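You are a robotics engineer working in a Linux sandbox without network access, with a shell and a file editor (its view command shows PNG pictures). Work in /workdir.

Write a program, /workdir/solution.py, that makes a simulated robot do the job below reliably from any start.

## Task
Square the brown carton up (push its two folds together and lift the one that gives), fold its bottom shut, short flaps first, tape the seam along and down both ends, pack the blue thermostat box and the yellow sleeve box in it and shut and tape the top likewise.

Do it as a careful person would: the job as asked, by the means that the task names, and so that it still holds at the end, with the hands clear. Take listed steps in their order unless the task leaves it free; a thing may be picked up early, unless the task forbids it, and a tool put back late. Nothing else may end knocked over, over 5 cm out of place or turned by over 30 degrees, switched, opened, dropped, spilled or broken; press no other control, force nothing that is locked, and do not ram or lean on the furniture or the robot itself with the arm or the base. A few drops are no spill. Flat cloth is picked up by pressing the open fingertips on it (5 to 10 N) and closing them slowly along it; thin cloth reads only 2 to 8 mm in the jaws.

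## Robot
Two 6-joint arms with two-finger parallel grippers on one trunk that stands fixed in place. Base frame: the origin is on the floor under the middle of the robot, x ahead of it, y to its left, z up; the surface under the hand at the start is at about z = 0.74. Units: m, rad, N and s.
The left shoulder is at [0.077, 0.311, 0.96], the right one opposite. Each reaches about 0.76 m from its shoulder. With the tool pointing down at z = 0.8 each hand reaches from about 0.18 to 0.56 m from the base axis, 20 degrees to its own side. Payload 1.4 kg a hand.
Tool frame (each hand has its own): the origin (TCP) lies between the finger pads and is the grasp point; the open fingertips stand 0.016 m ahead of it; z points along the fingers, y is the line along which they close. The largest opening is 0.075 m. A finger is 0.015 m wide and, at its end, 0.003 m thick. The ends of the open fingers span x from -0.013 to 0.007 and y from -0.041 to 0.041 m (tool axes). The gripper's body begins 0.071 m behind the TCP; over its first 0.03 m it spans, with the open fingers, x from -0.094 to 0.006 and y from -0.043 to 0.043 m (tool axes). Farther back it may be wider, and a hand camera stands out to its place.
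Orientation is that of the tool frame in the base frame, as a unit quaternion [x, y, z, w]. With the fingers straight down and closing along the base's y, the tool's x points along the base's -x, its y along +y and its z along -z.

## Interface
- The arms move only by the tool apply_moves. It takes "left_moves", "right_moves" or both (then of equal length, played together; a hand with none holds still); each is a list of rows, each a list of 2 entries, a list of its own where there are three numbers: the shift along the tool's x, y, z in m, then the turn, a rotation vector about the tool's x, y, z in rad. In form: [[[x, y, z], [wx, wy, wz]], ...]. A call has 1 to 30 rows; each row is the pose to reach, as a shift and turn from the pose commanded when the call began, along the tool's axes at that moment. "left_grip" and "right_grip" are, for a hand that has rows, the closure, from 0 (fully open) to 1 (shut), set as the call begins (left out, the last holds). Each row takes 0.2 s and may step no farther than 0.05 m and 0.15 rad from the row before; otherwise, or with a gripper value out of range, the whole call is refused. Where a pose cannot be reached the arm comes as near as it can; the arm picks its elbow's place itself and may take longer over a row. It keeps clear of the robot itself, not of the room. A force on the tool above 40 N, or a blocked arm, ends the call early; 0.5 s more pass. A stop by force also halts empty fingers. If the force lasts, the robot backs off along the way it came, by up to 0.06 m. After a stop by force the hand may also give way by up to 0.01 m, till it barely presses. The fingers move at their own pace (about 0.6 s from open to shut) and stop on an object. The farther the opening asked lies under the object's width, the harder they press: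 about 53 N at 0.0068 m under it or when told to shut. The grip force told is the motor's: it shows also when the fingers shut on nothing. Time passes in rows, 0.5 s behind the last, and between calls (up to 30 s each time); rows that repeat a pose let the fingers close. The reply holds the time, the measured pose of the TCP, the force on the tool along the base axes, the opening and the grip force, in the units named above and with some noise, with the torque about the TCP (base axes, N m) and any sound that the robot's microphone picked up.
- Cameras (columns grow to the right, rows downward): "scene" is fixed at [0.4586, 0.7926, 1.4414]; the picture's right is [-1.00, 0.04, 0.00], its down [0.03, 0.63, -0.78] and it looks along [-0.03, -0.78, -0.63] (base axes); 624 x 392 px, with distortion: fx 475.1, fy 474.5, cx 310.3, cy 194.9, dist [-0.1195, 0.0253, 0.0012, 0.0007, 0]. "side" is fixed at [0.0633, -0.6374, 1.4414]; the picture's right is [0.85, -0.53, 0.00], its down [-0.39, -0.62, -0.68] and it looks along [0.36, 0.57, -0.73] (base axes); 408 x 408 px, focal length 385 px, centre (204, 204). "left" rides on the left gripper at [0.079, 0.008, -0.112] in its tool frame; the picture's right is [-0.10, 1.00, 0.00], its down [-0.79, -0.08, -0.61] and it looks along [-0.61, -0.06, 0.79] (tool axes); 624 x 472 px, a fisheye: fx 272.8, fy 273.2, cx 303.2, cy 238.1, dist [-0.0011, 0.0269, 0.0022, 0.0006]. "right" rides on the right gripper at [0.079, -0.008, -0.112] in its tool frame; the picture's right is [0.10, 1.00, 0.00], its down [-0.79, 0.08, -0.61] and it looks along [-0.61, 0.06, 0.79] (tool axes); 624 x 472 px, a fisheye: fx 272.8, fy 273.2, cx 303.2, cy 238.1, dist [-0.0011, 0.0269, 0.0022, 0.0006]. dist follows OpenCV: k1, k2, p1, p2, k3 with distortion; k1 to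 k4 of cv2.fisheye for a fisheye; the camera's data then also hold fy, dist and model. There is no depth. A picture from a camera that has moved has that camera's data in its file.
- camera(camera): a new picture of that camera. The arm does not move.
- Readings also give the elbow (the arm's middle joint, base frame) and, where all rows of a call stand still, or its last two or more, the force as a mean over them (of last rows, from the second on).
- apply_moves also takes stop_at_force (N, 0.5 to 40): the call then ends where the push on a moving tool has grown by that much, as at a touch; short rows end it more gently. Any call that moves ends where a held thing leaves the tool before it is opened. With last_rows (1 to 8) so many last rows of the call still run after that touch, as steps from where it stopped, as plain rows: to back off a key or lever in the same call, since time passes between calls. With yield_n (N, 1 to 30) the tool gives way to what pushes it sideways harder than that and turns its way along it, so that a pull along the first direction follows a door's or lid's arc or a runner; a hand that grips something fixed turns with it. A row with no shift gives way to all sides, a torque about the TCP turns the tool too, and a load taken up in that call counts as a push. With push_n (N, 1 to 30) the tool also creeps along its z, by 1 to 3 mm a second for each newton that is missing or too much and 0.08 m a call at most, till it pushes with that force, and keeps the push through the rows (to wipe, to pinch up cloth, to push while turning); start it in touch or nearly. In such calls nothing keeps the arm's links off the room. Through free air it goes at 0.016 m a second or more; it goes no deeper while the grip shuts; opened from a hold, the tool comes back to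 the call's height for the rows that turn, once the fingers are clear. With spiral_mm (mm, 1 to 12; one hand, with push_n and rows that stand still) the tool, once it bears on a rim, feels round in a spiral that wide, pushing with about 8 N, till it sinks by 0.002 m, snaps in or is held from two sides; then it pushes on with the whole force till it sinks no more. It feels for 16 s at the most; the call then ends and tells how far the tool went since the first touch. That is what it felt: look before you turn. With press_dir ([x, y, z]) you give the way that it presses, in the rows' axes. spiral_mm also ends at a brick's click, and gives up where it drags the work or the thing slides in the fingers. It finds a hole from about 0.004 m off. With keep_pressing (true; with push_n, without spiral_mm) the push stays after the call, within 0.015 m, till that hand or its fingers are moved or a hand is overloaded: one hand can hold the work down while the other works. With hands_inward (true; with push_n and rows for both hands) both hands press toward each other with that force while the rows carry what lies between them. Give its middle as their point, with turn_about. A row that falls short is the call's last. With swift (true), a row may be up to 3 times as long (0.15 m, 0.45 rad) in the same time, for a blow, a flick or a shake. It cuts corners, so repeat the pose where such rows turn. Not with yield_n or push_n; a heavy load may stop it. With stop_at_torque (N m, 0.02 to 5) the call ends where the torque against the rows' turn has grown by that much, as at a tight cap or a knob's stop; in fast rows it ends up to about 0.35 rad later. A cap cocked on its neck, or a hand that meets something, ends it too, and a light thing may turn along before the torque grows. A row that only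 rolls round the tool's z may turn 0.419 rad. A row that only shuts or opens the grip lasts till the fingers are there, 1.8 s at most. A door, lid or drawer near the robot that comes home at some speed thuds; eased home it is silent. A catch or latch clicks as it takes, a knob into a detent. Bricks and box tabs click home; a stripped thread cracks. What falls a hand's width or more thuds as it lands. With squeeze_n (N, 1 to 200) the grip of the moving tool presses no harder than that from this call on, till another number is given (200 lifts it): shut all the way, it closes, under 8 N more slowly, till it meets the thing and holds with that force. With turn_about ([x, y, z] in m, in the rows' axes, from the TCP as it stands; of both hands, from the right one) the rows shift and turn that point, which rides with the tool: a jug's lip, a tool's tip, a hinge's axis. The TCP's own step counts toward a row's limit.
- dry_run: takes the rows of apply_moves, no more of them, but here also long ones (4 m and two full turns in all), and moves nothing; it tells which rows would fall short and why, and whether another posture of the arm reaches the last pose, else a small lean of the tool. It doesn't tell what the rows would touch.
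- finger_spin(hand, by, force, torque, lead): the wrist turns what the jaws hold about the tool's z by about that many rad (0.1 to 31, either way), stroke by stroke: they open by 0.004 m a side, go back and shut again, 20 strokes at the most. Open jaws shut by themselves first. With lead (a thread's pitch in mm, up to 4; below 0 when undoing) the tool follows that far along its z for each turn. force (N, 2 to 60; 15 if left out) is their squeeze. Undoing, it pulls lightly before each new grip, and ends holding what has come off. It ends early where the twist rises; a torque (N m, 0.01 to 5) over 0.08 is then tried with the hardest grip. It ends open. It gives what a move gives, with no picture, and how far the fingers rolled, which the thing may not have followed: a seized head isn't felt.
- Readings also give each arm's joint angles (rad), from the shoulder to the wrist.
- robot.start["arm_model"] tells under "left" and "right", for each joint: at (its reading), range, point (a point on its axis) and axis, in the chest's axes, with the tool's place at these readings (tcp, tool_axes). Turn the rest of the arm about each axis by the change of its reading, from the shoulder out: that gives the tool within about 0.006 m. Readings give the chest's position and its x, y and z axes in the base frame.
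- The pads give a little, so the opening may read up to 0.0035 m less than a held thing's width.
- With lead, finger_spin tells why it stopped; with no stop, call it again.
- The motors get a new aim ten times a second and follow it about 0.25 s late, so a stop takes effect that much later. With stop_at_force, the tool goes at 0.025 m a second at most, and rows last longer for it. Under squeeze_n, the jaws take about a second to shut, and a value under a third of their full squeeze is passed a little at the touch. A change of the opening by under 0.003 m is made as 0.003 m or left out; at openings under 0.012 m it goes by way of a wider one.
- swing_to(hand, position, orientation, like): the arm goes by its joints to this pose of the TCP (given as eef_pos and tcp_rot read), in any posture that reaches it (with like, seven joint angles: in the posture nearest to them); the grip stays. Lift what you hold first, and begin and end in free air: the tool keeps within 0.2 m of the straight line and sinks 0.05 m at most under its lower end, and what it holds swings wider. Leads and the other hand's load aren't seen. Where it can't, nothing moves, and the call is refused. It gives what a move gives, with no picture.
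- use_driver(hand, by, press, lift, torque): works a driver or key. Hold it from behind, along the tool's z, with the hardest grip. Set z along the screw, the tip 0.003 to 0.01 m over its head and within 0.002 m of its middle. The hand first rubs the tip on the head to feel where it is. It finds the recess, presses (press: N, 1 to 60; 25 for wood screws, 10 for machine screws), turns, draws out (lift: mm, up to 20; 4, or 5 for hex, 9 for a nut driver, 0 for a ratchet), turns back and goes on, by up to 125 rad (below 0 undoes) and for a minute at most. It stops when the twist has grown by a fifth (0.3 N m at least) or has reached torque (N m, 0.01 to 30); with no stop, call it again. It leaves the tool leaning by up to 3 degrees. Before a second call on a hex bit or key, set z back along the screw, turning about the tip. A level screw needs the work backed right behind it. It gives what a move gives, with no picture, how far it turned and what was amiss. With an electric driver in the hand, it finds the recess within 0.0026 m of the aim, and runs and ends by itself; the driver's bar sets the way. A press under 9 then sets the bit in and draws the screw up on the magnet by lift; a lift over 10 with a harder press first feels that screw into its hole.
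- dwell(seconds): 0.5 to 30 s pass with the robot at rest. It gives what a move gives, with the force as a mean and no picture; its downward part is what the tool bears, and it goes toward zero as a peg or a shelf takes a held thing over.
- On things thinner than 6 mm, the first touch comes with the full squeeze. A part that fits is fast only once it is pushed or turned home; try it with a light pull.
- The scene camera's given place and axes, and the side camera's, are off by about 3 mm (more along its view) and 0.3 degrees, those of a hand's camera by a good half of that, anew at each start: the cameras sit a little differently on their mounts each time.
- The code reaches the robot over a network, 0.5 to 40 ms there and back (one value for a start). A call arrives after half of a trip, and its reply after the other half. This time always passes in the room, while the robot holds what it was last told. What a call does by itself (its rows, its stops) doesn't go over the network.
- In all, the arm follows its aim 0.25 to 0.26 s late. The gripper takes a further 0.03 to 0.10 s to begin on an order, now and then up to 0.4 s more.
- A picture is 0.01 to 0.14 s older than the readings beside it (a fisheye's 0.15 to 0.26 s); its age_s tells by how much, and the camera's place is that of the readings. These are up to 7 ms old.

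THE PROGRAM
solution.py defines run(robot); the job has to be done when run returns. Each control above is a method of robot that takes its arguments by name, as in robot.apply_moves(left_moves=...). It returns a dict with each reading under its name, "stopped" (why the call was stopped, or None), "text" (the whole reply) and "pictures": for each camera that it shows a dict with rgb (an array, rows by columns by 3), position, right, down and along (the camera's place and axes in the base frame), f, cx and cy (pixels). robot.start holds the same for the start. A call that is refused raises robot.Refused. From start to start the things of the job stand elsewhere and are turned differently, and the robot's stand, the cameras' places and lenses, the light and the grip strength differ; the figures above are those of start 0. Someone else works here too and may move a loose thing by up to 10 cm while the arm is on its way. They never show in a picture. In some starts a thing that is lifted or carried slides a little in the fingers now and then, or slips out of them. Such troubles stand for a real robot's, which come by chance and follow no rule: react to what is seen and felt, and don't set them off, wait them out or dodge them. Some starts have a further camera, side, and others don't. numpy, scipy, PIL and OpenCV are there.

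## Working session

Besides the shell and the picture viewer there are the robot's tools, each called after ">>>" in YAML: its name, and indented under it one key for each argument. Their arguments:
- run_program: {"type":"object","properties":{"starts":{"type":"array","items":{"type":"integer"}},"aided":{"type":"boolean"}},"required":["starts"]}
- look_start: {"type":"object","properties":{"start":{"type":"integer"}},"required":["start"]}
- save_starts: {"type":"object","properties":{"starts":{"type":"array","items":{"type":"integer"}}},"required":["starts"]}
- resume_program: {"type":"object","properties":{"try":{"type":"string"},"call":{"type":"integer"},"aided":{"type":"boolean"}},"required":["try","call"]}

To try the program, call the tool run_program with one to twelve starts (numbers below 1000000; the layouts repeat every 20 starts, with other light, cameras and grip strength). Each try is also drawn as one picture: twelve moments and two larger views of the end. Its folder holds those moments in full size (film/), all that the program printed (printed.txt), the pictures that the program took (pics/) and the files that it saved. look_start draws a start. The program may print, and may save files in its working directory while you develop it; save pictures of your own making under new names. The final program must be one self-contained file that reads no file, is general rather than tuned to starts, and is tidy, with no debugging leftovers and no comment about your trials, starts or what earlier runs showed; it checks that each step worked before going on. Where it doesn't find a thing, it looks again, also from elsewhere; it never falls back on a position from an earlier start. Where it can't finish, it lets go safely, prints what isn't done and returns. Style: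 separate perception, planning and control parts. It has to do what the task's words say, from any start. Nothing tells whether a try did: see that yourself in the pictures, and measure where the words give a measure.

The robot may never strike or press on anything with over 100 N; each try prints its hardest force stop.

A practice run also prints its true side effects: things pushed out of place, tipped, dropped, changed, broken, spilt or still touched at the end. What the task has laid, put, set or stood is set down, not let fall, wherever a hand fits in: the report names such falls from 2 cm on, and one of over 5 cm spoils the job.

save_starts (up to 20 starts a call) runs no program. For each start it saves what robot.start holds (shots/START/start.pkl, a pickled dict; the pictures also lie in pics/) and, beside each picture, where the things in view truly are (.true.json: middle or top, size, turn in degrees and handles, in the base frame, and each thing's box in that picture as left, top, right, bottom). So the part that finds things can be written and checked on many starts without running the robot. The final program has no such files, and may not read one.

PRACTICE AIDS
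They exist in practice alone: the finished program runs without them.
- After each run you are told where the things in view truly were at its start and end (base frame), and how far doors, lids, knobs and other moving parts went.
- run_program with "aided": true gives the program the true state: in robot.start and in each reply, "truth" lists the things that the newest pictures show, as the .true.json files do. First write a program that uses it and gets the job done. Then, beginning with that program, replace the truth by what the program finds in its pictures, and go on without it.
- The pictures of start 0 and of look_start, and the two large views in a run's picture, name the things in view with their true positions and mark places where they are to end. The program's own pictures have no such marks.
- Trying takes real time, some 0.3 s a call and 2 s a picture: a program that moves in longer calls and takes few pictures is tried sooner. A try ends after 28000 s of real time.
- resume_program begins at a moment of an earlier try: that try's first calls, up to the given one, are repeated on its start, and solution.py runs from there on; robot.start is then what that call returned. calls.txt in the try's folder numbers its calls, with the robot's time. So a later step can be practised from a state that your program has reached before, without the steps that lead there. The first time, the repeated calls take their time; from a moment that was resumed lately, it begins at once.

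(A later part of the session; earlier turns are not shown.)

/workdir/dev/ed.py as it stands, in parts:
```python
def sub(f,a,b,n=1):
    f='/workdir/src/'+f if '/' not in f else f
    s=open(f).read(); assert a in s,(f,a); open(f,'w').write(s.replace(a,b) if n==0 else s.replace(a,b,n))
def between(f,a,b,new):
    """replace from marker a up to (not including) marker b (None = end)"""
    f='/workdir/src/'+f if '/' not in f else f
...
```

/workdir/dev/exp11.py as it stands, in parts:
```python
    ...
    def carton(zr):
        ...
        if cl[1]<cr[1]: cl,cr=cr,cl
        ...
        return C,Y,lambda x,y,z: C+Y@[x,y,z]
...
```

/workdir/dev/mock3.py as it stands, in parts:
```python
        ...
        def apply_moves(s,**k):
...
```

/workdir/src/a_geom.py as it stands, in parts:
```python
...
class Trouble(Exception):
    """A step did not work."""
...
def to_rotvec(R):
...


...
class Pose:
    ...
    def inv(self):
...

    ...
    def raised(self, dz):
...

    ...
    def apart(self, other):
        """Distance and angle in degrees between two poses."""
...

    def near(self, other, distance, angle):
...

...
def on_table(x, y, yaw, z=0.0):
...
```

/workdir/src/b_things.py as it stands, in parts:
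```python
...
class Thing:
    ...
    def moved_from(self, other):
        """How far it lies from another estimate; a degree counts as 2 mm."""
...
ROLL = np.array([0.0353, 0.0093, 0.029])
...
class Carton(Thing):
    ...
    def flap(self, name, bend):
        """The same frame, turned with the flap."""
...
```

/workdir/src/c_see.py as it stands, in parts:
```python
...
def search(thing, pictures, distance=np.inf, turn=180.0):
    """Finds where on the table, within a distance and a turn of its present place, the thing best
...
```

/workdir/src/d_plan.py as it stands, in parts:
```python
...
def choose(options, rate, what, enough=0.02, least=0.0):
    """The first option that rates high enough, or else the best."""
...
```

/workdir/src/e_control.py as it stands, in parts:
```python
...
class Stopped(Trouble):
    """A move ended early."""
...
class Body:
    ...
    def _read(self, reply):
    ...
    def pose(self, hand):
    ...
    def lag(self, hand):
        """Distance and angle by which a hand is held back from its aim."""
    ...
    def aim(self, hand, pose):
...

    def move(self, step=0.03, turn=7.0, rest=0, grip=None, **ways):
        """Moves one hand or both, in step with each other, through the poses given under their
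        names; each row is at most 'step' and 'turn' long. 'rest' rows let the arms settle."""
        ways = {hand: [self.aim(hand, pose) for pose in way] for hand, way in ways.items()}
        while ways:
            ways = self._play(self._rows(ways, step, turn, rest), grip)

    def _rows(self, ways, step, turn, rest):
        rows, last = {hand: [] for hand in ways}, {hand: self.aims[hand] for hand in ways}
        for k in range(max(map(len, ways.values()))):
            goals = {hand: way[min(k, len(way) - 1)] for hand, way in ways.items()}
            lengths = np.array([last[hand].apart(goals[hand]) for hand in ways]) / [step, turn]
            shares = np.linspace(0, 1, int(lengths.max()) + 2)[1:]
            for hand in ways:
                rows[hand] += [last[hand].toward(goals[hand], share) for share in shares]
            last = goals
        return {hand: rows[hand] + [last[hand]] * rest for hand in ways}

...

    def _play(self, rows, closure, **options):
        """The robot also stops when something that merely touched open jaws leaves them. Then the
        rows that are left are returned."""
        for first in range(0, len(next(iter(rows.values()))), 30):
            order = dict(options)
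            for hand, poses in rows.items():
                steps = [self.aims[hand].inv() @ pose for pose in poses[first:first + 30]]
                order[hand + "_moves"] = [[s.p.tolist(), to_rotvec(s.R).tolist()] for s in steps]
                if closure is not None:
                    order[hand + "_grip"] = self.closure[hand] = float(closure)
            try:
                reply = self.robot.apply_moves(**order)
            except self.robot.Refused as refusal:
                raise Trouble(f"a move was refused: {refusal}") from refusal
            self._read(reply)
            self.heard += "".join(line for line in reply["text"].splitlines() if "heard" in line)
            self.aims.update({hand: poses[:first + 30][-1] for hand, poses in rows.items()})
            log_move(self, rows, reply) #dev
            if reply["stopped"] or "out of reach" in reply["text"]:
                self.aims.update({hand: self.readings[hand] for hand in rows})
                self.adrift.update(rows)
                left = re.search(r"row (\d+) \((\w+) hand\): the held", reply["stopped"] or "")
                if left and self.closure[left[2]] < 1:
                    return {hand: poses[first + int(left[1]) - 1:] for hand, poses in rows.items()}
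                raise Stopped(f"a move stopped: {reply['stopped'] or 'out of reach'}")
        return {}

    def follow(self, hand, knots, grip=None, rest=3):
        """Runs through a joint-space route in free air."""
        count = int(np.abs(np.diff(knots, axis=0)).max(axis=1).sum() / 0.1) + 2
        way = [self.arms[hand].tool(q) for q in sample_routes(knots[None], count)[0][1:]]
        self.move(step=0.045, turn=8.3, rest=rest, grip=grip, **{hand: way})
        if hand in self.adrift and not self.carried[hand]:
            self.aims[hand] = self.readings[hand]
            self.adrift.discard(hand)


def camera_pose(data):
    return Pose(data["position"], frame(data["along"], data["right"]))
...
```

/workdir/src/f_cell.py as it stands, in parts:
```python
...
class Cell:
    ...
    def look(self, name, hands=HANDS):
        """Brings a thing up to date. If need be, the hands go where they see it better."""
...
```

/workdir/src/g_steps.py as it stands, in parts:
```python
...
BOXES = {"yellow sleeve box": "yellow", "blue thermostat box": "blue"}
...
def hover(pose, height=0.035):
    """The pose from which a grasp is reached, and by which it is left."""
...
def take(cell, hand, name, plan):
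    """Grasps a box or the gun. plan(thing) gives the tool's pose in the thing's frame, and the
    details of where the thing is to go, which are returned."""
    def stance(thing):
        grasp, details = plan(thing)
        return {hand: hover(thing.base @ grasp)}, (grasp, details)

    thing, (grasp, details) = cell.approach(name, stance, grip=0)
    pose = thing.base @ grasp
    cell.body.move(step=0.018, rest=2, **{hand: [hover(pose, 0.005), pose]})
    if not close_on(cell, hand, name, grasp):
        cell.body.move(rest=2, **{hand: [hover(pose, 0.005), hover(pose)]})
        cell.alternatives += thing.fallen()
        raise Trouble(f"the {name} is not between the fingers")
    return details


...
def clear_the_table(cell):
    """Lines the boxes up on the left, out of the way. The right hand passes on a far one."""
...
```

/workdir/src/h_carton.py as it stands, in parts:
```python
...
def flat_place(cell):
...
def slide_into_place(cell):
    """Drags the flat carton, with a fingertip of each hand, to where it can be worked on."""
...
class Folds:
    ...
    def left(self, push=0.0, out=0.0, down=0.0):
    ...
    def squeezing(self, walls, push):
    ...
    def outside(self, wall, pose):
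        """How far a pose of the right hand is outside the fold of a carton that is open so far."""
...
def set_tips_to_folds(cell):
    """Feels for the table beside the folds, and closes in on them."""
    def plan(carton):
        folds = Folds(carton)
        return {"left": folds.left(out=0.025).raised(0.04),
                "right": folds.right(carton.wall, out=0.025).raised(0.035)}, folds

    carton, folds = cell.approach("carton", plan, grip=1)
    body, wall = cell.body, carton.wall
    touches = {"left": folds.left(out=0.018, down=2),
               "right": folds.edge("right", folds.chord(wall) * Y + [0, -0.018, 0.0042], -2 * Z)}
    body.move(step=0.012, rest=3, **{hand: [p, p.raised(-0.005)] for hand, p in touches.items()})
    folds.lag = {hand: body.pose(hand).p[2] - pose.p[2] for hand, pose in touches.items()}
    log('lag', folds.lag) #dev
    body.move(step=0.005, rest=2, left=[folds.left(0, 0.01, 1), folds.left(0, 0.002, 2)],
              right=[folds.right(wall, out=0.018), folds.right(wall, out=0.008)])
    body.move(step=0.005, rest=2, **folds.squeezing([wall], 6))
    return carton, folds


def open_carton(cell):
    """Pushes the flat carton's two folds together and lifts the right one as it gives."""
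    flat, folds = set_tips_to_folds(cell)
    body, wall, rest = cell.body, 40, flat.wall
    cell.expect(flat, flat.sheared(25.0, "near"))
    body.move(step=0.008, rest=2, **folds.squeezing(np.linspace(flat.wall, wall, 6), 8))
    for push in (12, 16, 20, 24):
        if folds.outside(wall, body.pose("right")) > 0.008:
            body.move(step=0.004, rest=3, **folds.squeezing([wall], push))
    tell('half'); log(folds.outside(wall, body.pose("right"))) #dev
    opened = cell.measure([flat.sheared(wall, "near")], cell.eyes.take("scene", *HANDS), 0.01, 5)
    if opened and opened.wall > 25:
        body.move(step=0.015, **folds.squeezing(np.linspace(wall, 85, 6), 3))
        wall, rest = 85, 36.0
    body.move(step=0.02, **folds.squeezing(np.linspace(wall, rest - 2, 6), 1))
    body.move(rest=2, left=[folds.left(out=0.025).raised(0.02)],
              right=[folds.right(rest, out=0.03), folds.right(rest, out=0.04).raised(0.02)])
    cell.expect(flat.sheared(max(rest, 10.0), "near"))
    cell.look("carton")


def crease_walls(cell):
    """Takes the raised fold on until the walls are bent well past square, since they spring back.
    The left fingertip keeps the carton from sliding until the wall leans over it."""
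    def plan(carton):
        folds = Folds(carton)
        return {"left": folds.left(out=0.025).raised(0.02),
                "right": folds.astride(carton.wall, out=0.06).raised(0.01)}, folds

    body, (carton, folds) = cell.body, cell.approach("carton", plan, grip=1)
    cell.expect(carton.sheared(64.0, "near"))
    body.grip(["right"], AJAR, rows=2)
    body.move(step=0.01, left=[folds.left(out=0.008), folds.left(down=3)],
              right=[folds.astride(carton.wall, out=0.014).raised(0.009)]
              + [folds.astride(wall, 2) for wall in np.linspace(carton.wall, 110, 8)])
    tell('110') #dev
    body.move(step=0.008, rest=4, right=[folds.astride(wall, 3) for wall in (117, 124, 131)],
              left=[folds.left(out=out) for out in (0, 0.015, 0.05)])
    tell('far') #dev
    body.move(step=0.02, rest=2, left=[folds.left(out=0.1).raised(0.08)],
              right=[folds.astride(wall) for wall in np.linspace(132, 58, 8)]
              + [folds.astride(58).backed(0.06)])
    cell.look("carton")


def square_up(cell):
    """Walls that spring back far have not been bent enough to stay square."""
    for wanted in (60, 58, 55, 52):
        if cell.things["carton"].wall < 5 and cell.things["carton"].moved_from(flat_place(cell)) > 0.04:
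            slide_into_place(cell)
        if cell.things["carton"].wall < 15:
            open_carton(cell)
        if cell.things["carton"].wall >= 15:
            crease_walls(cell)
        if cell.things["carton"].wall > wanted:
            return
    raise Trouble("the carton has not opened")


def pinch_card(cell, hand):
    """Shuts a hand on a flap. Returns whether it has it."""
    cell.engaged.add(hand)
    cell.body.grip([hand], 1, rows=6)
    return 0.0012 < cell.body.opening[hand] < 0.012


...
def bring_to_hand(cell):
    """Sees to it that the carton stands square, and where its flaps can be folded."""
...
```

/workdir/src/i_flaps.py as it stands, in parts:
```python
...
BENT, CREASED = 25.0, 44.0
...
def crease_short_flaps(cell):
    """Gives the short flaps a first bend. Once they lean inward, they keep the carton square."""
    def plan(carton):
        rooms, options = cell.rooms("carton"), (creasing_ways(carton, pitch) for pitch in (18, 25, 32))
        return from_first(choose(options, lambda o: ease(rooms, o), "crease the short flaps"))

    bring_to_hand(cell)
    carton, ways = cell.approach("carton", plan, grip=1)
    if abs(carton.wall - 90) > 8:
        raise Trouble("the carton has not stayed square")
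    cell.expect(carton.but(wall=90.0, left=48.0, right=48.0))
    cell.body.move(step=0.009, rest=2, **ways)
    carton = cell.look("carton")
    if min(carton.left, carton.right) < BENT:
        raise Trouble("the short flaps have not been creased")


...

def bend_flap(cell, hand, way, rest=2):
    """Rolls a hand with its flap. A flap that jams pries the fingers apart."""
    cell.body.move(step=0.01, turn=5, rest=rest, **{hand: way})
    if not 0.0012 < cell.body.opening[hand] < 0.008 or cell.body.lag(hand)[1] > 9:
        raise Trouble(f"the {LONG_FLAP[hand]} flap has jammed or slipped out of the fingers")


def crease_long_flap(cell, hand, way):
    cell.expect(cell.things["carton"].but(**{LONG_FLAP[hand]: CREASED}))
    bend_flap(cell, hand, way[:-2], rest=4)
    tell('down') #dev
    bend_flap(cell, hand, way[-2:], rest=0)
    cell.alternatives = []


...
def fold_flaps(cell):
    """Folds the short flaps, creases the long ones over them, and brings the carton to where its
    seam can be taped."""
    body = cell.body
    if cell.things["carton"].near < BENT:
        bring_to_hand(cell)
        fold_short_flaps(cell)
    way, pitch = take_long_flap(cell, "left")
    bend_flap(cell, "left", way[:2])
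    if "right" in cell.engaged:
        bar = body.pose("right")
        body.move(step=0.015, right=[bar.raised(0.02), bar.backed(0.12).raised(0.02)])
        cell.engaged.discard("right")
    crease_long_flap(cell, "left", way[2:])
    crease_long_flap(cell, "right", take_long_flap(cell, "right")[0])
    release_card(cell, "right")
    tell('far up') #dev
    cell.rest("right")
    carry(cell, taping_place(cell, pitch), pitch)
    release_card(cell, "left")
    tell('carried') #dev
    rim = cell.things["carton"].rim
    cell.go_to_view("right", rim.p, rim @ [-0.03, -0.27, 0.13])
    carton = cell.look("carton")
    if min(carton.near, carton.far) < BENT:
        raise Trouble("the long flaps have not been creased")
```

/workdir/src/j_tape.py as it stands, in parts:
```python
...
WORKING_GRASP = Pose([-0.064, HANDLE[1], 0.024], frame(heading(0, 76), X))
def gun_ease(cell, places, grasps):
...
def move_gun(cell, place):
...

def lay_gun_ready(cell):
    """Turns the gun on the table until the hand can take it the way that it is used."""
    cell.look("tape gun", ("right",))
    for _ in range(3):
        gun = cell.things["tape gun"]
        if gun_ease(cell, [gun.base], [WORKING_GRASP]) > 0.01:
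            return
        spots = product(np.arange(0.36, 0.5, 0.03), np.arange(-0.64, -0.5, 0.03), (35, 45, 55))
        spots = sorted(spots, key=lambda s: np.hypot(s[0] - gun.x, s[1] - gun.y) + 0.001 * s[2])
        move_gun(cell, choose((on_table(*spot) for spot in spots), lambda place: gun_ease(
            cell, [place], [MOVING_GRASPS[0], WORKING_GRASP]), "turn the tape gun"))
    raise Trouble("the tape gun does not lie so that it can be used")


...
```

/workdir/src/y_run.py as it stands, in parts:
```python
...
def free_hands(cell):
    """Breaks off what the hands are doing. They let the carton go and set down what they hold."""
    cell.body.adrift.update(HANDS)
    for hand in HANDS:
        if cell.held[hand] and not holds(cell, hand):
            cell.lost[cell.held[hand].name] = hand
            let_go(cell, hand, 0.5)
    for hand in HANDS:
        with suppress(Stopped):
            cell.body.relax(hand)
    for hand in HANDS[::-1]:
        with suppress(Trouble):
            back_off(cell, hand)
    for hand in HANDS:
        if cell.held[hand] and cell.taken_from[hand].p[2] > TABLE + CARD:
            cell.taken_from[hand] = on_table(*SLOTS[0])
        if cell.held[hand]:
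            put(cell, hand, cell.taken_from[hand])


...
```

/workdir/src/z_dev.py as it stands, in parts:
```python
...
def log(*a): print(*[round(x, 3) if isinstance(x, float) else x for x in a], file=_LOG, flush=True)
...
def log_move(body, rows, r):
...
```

```bash
cd /workdir; python3 - <<'E'
exec(open('dev/ed.py').read())
# flaps
sub('i_flaps.py','''def bend_flap(cell, hand, way, rest=2):
    """Rolls a hand with its flap. A flap that jams pries the fingers apart."""''','''def bend_flap(cell, hand, way, rest=2, lag=8):
    """Rolls a hand with its flap. A flap that jams holds it back and pries the fingers apart."""''')
sub('i_flaps.py','cell.body.lag(hand)[1] > 9','cell.body.lag(hand)[1] > lag')
sub('i_flaps.py','way[:-2], rest=4)','way[:-2], rest=4, lag=18)')
sub('i_flaps.py','''    if cell.things["carton"].near < BENT:
        bring_to_hand(cell)
''','''    bring_to_hand(cell)
    if cell.things["carton"].near < BENT:
''')
# control
between('e_control.py','    def move(self','    def _rows','''    def move(self, step=0.03, turn=7.0, rest=0, grip=None, warily=False, **ways):
        """Moves one hand or both, in step with each other, through the poses given under their
        names; each row is at most 'step' and 'turn' long. 'rest' rows let the arms settle."""
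        ways = {hand: [self.aim(hand, pose) for pose in way] for hand, way in ways.items()}
        options = {"stop_at_force": 25} if warily else {}
        for _ in range(6):
            ways = self._play(self._rows(ways, step, turn, rest), grip, **options)
            if not any(ways.values()):
                return
        raise Stopped("a move stops again and again")

''')
between('e_control.py','    def _play(self','    def follow(self','''    def _play(self, rows, closure, **options):
        """Returns the rows that are left after a stop that does no harm."""
        for first in range(0, len(next(iter(rows.values()))), 30):
            order = dict(options)
            for hand, poses in rows.items():
                steps = [self.aims[hand].inv() @ pose for pose in poses[first:first + 30]]
                order[hand + "_moves"] = [[s.p.tolist(), to_rotvec(s.R).tolist()] for s in steps]
                if closure is not None:
                    order[hand + "_grip"] = self.closure[hand] = float(closure)
            try:
                reply = self.robot.apply_moves(**order)
            except self.robot.Refused as refusal:
                raise Trouble(f"a move was refused: {refusal}") from refusal
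            self._read(reply)
            self.heard += "".join(line for line in reply["text"].splitlines() if "heard" in line)
            self.aims.update({hand: poses[:first + 30][-1] for hand, poses in rows.items()})
            log_move(self, rows, reply) #dev
            if reply["stopped"] or "out of reach" in reply["text"]:
                self.aims.update({hand: self.readings[hand] for hand in rows})
                self.adrift.update(rows)
                return self._after_stop(reply, {hand: poses[first:] for hand, poses in rows.items()})
        return {}

    def _after_stop(self, reply, rows):
        """It does no harm if a row falls just short, or if something that merely touched open
        jaws leaves them."""
        brushed = re.search(r"row (\\d+) \\((\\w+) hand\\): the held", reply["stopped"] or "")
        short = re.search(r"row (\\d+).*short by ([\\d.]+) m and ([\\d.]+) rad", reply["text"])
        if brushed and self.closure[brushed[2]] < 1:
            return {hand: poses[int(brushed[1]) - 1:] for hand, poses in rows.items()}
        if short and not reply["stopped"] and float(short[2]) < 0.012 and float(short[3]) < 0.15:
            done = int(short[1])
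            if all(poses[done - 1].near(poses[-1], 0.001, 0.1) for poses in rows.values()):
                return {}
            return {hand: poses[done:] for hand, poses in rows.items()}
        raise Stopped(f"a move stopped: {reply['stopped'] or 'out of reach'}")

''')
sub('g_steps.py','''    cell.body.move(step=0.018, rest=2, **{hand: [hover(pose, 0.005), pose]})''','''    cell.body.move(step=0.018, rest=2, warily=True, **{hand: [hover(pose, 0.005), pose]})''')
# squaring
sub('h_carton.py','''    log('lag', folds.lag) #dev
''','''    log('lag', folds.lag) #dev
    if max(folds.lag.values()) > 0.005:
        body.move(rest=2, **{hand: [pose.raised(0.06)] for hand, pose in touches.items()})
        for name in [*BOXES, "tape gun"]:
            cell.look(name)
        raise Trouble("something lies in the way beside the carton")
''')
sub('h_carton.py','''    body.move(step=0.008, rest=2, **folds.squeezing(np.linspace(flat.wall, wall, 6), 8))
    for push in (12, 16, 20, 24):
        if folds.outside(wall, body.pose("right")) > 0.008:
            body.move(step=0.004, rest=3, **folds.squeezing([wall], push))
''','''    with suppress(Stopped):
        body.move(step=0.008, rest=2, **folds.squeezing(np.linspace(flat.wall, wall, 6), 8))
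        for push in (11, 14, 17, 20, 24):
            if folds.outside(wall, body.pose("right")) > 0.008:
                body.move(step=0.004, rest=3, **folds.squeezing([wall], push))
''')
sub('h_carton.py','''left=[folds.left(out=out) for out in (0, 0.015, 0.05)])''','''left=[folds.left(out=out).raised(0.4 * out) for out in (0, 0.015, 0.06)])''')
between('h_carton.py','def square_up(cell):','def pinch_card','''def make_room_for_folds(cell):
    clear_the_table(cell)
    if cell.things["carton"].moved_from(flat_place(cell)) > 0.04:
        slide_into_place(cell)
    if not out_of_the_way(cell.things["tape gun"].base):
        lay_gun_ready(cell)


def square_up(cell):
    """Walls that spring back far have not been bent enough to stay square."""
    for wanted in (60, 58, 55, 52):
        if cell.things["carton"].wall < 5:
            make_room_for_folds(cell)
        if cell.things["carton"].wall < 15:
            open_carton(cell)
        if cell.things["carton"].wall >= 15:
            crease_walls(cell)
        if cell.things["carton"].wall > wanted:
            return
    raise Trouble("the carton has not opened")


''')
sub('j_tape.py','''def lay_gun_ready(cell):''','''def out_of_the_way(place):
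    """Whether the gun leaves room there for a hand beside the flat carton."""
    return (place @ ROLL)[1] < -0.545


def lay_gun_ready(cell):''')
sub('j_tape.py','''        if gun_ease(cell, [gun.base], [WORKING_GRASP]) > 0.01:''','''        if out_of_the_way(gun.base) and gun_ease(cell, [gun.base], [WORKING_GRASP]) > 0.01:''')
sub('j_tape.py','''        move_gun(cell, choose((on_table(*spot) for spot in spots), lambda place: gun_ease(''','''        places = filter(out_of_the_way, (on_table(*spot) for spot in spots))
        move_gun(cell, choose(places, lambda place: gun_ease(''')
E
grep -h "out of reach" runs/07*/log.txt | sed 's/.*as far as the arm can//' | cut -c1-170 | sort | uniq | head -5
dev/build.sh - ; OMP_NUM_THREADS=1 python3 dev/mock3.py 10 13 2>&1 | tail -5
```

```text
: row 1 (row 1: joint 5 at its end (1 is at the shoulder); short by 0.005 m and 0.0 rad)', 'stops so far: 2, the hardest at 54 N']
: row 2 (row 2: joint 5 at its end (1 is at the shoulder); short by 0.004 m and 0.0 rad)', 'stops so far: 1, the hardest at 40 N']
start 13 194 calls 593 s robot 16 s cpu {'margin': (0.1, 151), 'fixed': (0.012, 111, 'left'), 'arms': (0.005, 80)}
start 10 211 calls 627 s robot 18 s cpu {'margin': (0.1, 158), 'fixed': (0.012, 118, 'left'), 'arms': (0.005, 87)}
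```

```bash
cd /workdir && ls && wc -l src/*.py && ls runs | tail -20
```

```text
dev
pics
runs
shots
solution.py
src
src_before_recovery
start0
v
   318 src/a_geom.py
   224 src/b_things.py
   367 src/c_see.py
   145 src/d_plan.py
   163 src/e_control.py
   147 src/f_cell.py
   291 src/g_steps.py
   397 src/h_carton.py
   168 src/i_flaps.py
   292 src/j_tape.py
    91 src/y_run.py
    87 src/z_dev.py
  2690 total
068_start12
069_start0
070_start1
070_start2
070_start3
070_start5
071_start2
072_start2
073_start2
074_start2
075_start1
075_start3
075_start6
075_start8
076_start1
077_start1
078_start10
078_start11
078_start4
078_start9
```

```bash
cd /workdir && cat src/y_run.py src/z_dev.py dev/build.sh
```

```text
# ---------------------------------------------------------------------------------------------
# The job: its order, and what is done when a step fails
# ---------------------------------------------------------------------------------------------

def back_off(cell, hand):
    """Draws a hand back along its fingers until it is clear of everything on the table."""
    body = cell.body
    if hand in cell.engaged and body.opening[hand] > 0.0012:
        body.grip([hand], AJAR)
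    cell.engaged.discard(hand)
    for _ in range(5):
        room, pose = cell.room(hand), body.pose(hand)
        if room.gap(body.q[hand]) > 0.012:
            return
        if cell.held[hand] and cell.held[hand].name == "tape gun":
            body.move(step=0.012, **{hand: [pose.raised(0.03)]})
        else:
            body.move(step=0.012, **{hand: [pose.backed(0.035).raised(0.005)]})


def free_hands(cell):
    """Breaks off what the hands are doing. They let the carton go and set down what they hold."""
    cell.body.adrift.update(HANDS)
    for hand in HANDS:
        if cell.held[hand] and not holds(cell, hand):
            cell.lost[cell.held[hand].name] = hand
            let_go(cell, hand, 0.5)
    for hand in HANDS:
        with suppress(Stopped):
            cell.body.relax(hand)
    for hand in HANDS[::-1]:
        with suppress(Trouble):
            back_off(cell, hand)
    for hand in HANDS:
        if cell.held[hand] and cell.taken_from[hand].p[2] > TABLE + CARD:
            cell.taken_from[hand] = on_table(*SLOTS[0])
        if cell.held[hand]:
            put(cell, hand, cell.taken_from[hand])


def find_lost(cell, name, hand):
    thing, found = cell.things[name], None
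    cell.unknown = [UNKNOWN]
    if name in BOXES and cell.things["carton"].upright:
        go_over_carton(cell, 0.12)
        found = find_inside(cell, thing)
    cell.things[name] = found or cell.seek(thing.fallen(), (hand,), 0.2, 180)
    cell.unknown = []


def recover(cell):
    """Frees the hands and finds out how things stand."""
    touched = bool(cell.engaged) or any(thing.name == "carton" for thing in cell.alternatives)
    free_hands(cell)
    if touched:
        cell.expect(cell.things["carton"].sprung(), *cell.alternatives)
        cell.rest(*HANDS)
        cell.look("carton")
    for name in list(cell.lost):
        find_lost(cell, name, cell.lost[name])
        del cell.lost[name]


def clear_hands(cell):
    cell.rest(*HANDS)


STEPS = [survey, calibrate, find_things, clear_the_table, slide_into_place, square_up,
         stand_bottom_up, crease_short_flaps, fold_flaps, tape_seam, turn_over, pack,
         crease_short_flaps, fold_flaps, tape_seam, put_gun_back, clear_hands]
ATTEMPTS = 4


def do_step(cell, step):
    for attempt in range(ATTEMPTS):
        try:
            if attempt:
                recover(cell)
            return step(cell)
        except Trouble as trouble:
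            log('!! retry', trouble) #dev
            if attempt == ATTEMPTS - 1:
                raise


def run(robot):
    cell = Cell(robot)
    for step in STEPS:
        do_step(cell, step)


# ---- development harness
import pickle as _pk, time as _time, traceback as _tb, os as _os
np.set_printoptions(precision=3, suppress=True, linewidth=170, legacy='1.25')
_LOG = open('log.txt', 'w'); _JL = open('joints.txt', 'w'); _D = dict(k=0, truth={}, fresh=set(), t0=_time.time(), nfit=0, clock=0)
def log(*a): print(*[round(x, 3) if isinstance(x, float) else x for x in a], file=_LOG, flush=True)
class _Robot:
    def __init__(s, r): s._r = r; s.Refused = r.Refused; s.start = r.start; _note(r.start)
    def __getattr__(s, name):
        def call(**a):
            _D['k'] += 1; r = getattr(s._r, name)(**a)
            if name != 'camera': _D['fresh'] = set(); _D['clock'] = r.get('clock', 0)
            else: r['pictures'][a['camera']]['call'] = _D['k']
            _note(r); return r
        return call
def _note(r):
    for t in r.get('truth') or []:
        n = t['name'].replace('brown carton ', ''); _D['truth'][n] = t; _D['fresh'].add(n)
def log_move(body, rows, r):
    o = f" [{_D['k']}] t={r.get('clock', 0):.0f}"
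    for h in rows:
        a, m = body.aims[h], body.readings[h]
        if h + '_moment' in r and 'mock' not in _os.getcwd(): print(_D['k'], int(h == 'right'), int(bool(body.carried[h])), *IDEAL[h].joints(a), *body.q[h], *r[h + '_wrist_force'], *r[h + '_moment'], file=_JL, flush=True)
        o += f" {h[0]} {body.pose(h).p} e{np.round((m.p - a.p) * 1e3)} {a.apart(m)[1]:.1f}d F{np.round(r[h + '_wrist_force'])} w{body.opening[h]:.3f}"
    log(o)
    extra = [l for l in r['text'].split('\n') if l and not l.startswith(('clock', 'left_', 'right_', 'chest', 'left joints', 'right joints', 'stops so far'))]
    if extra: log('   TEXT', str(extra)[:200])
def _true(thing):
    T, F = _D['truth'], _D['fresh']
    if thing.name != 'carton':
        n = 'red tape gun' if thing.name == 'tape gun' else thing.name
        if n not in F: return ''
        t = T[n]; c = thing.base @ (Z * t['size'][2] / 2); o = f"err {np.round((c - t['centre']) * 1e3)} yaw {wrap(thing.base.yaw - t['yaw'], 180):.1f} tilt {t['tilt']}"
        if 'handles' in t: o += f" handle {np.round((thing.base @ [-.0933, -.017, .029] - t['handles'][0]) * 1e3)}"
        return o
    W = {k: w.p for k, (_, w) in thing.walls().items()}; o = ''
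    for n in ('brown carton', 'back wall', 'left wall', 'right wall'):
        if n in F:
            c = np.array(T[n]['centre']); k = min(W, key=lambda k: np.linalg.norm(W[k] - c)); o += f" {k[0]}{np.round((W[k] - c) * 1e3).astype(int)}"
    return o + ' | ' + ' '.join('%s=%.0f' % (''.join(w[0] for w in k.split()), T[k]['now']) for k in sorted(F) if 'now' in T[k] and (abs(T[k]['now']) > 4 and k not in ('back wall', 'right wall')))
def tell(tag='', cam='scene'):
    if 'mock' in _os.getcwd(): return
    _D['robot'].camera(camera=cam); T, F = _D['truth'], _D['fresh']; c = T.get('brown carton', {}) if 'brown carton' in F else {}
    log(f"T [{_D['k']}] {tag}", c.get('centre'), c.get('yaw'), c.get('tilt'), ' '.join('%s=%.0f' % (''.join(w[0] for w in k.split()), T[k]['now']) for k in sorted(F) if 'now' in T[k] and (abs(T[k]['now']) > 2.5 and k not in ('back wall',))))
def tell_gun(carton, stage):
    if 'mock' in _os.getcwd(): return
    tell(stage); T = _D['truth']; t = T['red tape gun']
    if 'red tape gun' not in _D['fresh']: return
    c = np.array(t['centre']); d = c - t['handles'][0]; Q = Q0 = carton.rim.R @ rx(-stage[2]) @ NOSE_DOWN
    for _ in range(3): Q = from_rotvec(np.cross(unit(Q @ [.0933, .017, 0]), unit(d))) @ Q
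    w = [np.array(T[k]['centre']) for k in ('left wall', 'right wall')]; m = carton.rim.inv() @ np.mean(w, axis=0)
    log('   roller', np.round((carton.rim.inv() @ (c + Q @ [.1415, -.05, 0])) * 1e3), 'tilt', np.round(carton.rim.R.T @ to_rotvec(Q @ Q0.T) / DEG, 1), 'carton', np.round((m + Z * HEIGHT / 2) * 1e3))
def log_fit(fit):
    t = fit.thing; _D['nfit'] += 1
    log(f"# [{_D['k']}] fit{_D['nfit']} {t.name[:6]} q={fit.quality:.2f}", ' '.join(f"{p.name[:2]}{m}/{s}" for p, m, s in zip(fit.pictures, fit.match, fit.seen)),
        ' '.join(f"{k}={getattr(t, k):.3f}" if k in 'xyz' else f"{k}={getattr(t, k):.0f}" for k in fit.names), f"sd{max(fit.errors.get('x', 0), fit.errors.get('y', 0)) * 1e3:.1f}", _true(t))
    pics = [dict(name=p.name, data={k: v for k, v in p.data.items() if k != 'rgb'}, camera=p.camera, doubt=p.doubt, spheres=p.spheres, screens=p.screens, usable=np.packbits(p.usable > .5)) for p in fit.pictures]
    _dump(dict(thing=t, guess=fit.guess, doubts=dict(zip(fit.names, fit.scale)), pics=pics, cameras=fit.cameras, truth={k: _D['truth'][k] for k in _D['fresh']}), 'fit%d.pkl' % _D['nfit'])
class _P(_pk.Pickler):
    def persistent_id(s, o):
        if isinstance(o, _Robot): return 'robot'
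        if isinstance(o, type) and globals().get(o.__name__) is o and o.__module__ == Pose.__module__: return o.__name__
        if o is IDEAL['left']: return 'left'
        if o is IDEAL['right']: return 'right'
class _U(_pk.Unpickler):
    def persistent_load(s, n): return _D.get('robot') if n == 'robot' else IDEAL[n] if n in IDEAL else globals()[n]
def _dump(o, f):
    with open(f, 'wb') as h: _P(h).dump(o)
def run(robot):
    robot = _D['robot'] = _Robot(robot); first = 0
    if RESUME:
        r = robot._r.dwell(seconds=0.5); q = np.delete(r['left_joint angles'] + r['right_joint angles'], [2, 9]); first = RESUME[1]
        cell, _D['k'], _D['truth'] = min((_U(open('/workdir/runs/%s/step%d.pkl' % (d, first), 'rb')).load() for d in RESUME[0]),
                                         key=lambda c: np.abs(np.r_[c[0].body.q['left'], c[0].body.q['right']] - q).sum()); _D['k'] += 1
        cell.__dict__ = {**Cell(_pk.load(open('/workdir/shots/0/start.pkl', 'rb')) and type('R', (), dict(start=_pk.load(open('/workdir/shots/0/start.pkl', 'rb'))))).__dict__, **cell.__dict__}
    else: cell = Cell(robot)
    for i, step in enumerate(STEPS + [None]):
        if i < first: continue
        _dump((cell, _D['k'], _D['truth']), 'step%d.pkl' % i)
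        log(f"== step {i} {getattr(step, '__name__', 'end')} at call {_D['k']} t={_D['clock']:.0f} real={_time.time() - _D['t0']:.0f}")
        if step is None or i == LAST: break
        try: do_step(cell, step) if 'do_step' in globals() else step(cell)
        except Exception as e:
            log('!!', repr(e), '' if isinstance(e, Trouble) else _tb.format_exc()); print('failed in', step.__name__, repr(e)[:100]); break
    if 'mock' not in _os.getcwd():
        for c in ('scene', 'left', 'right'): robot.camera(camera=c)
#!/bin/bash
# build.sh [last step or -] [step rundirs...]  -> development build (resumes at that step in whichever run matches)
cd /workdir; L=${1:--}; [ "$L" = - ] && L=None; S=$2; shift; shift
( cat src/[a-z]_*.py; echo "LAST=$L"; if [ -n "$S" ]; then echo "RESUME=('$*'.split(),$S)"; for d in $*; do echo $d $(grep "== step $S " runs/$d/log.txt) >&2; done; else echo "RESUME=None"; fi ) > solution.py
```

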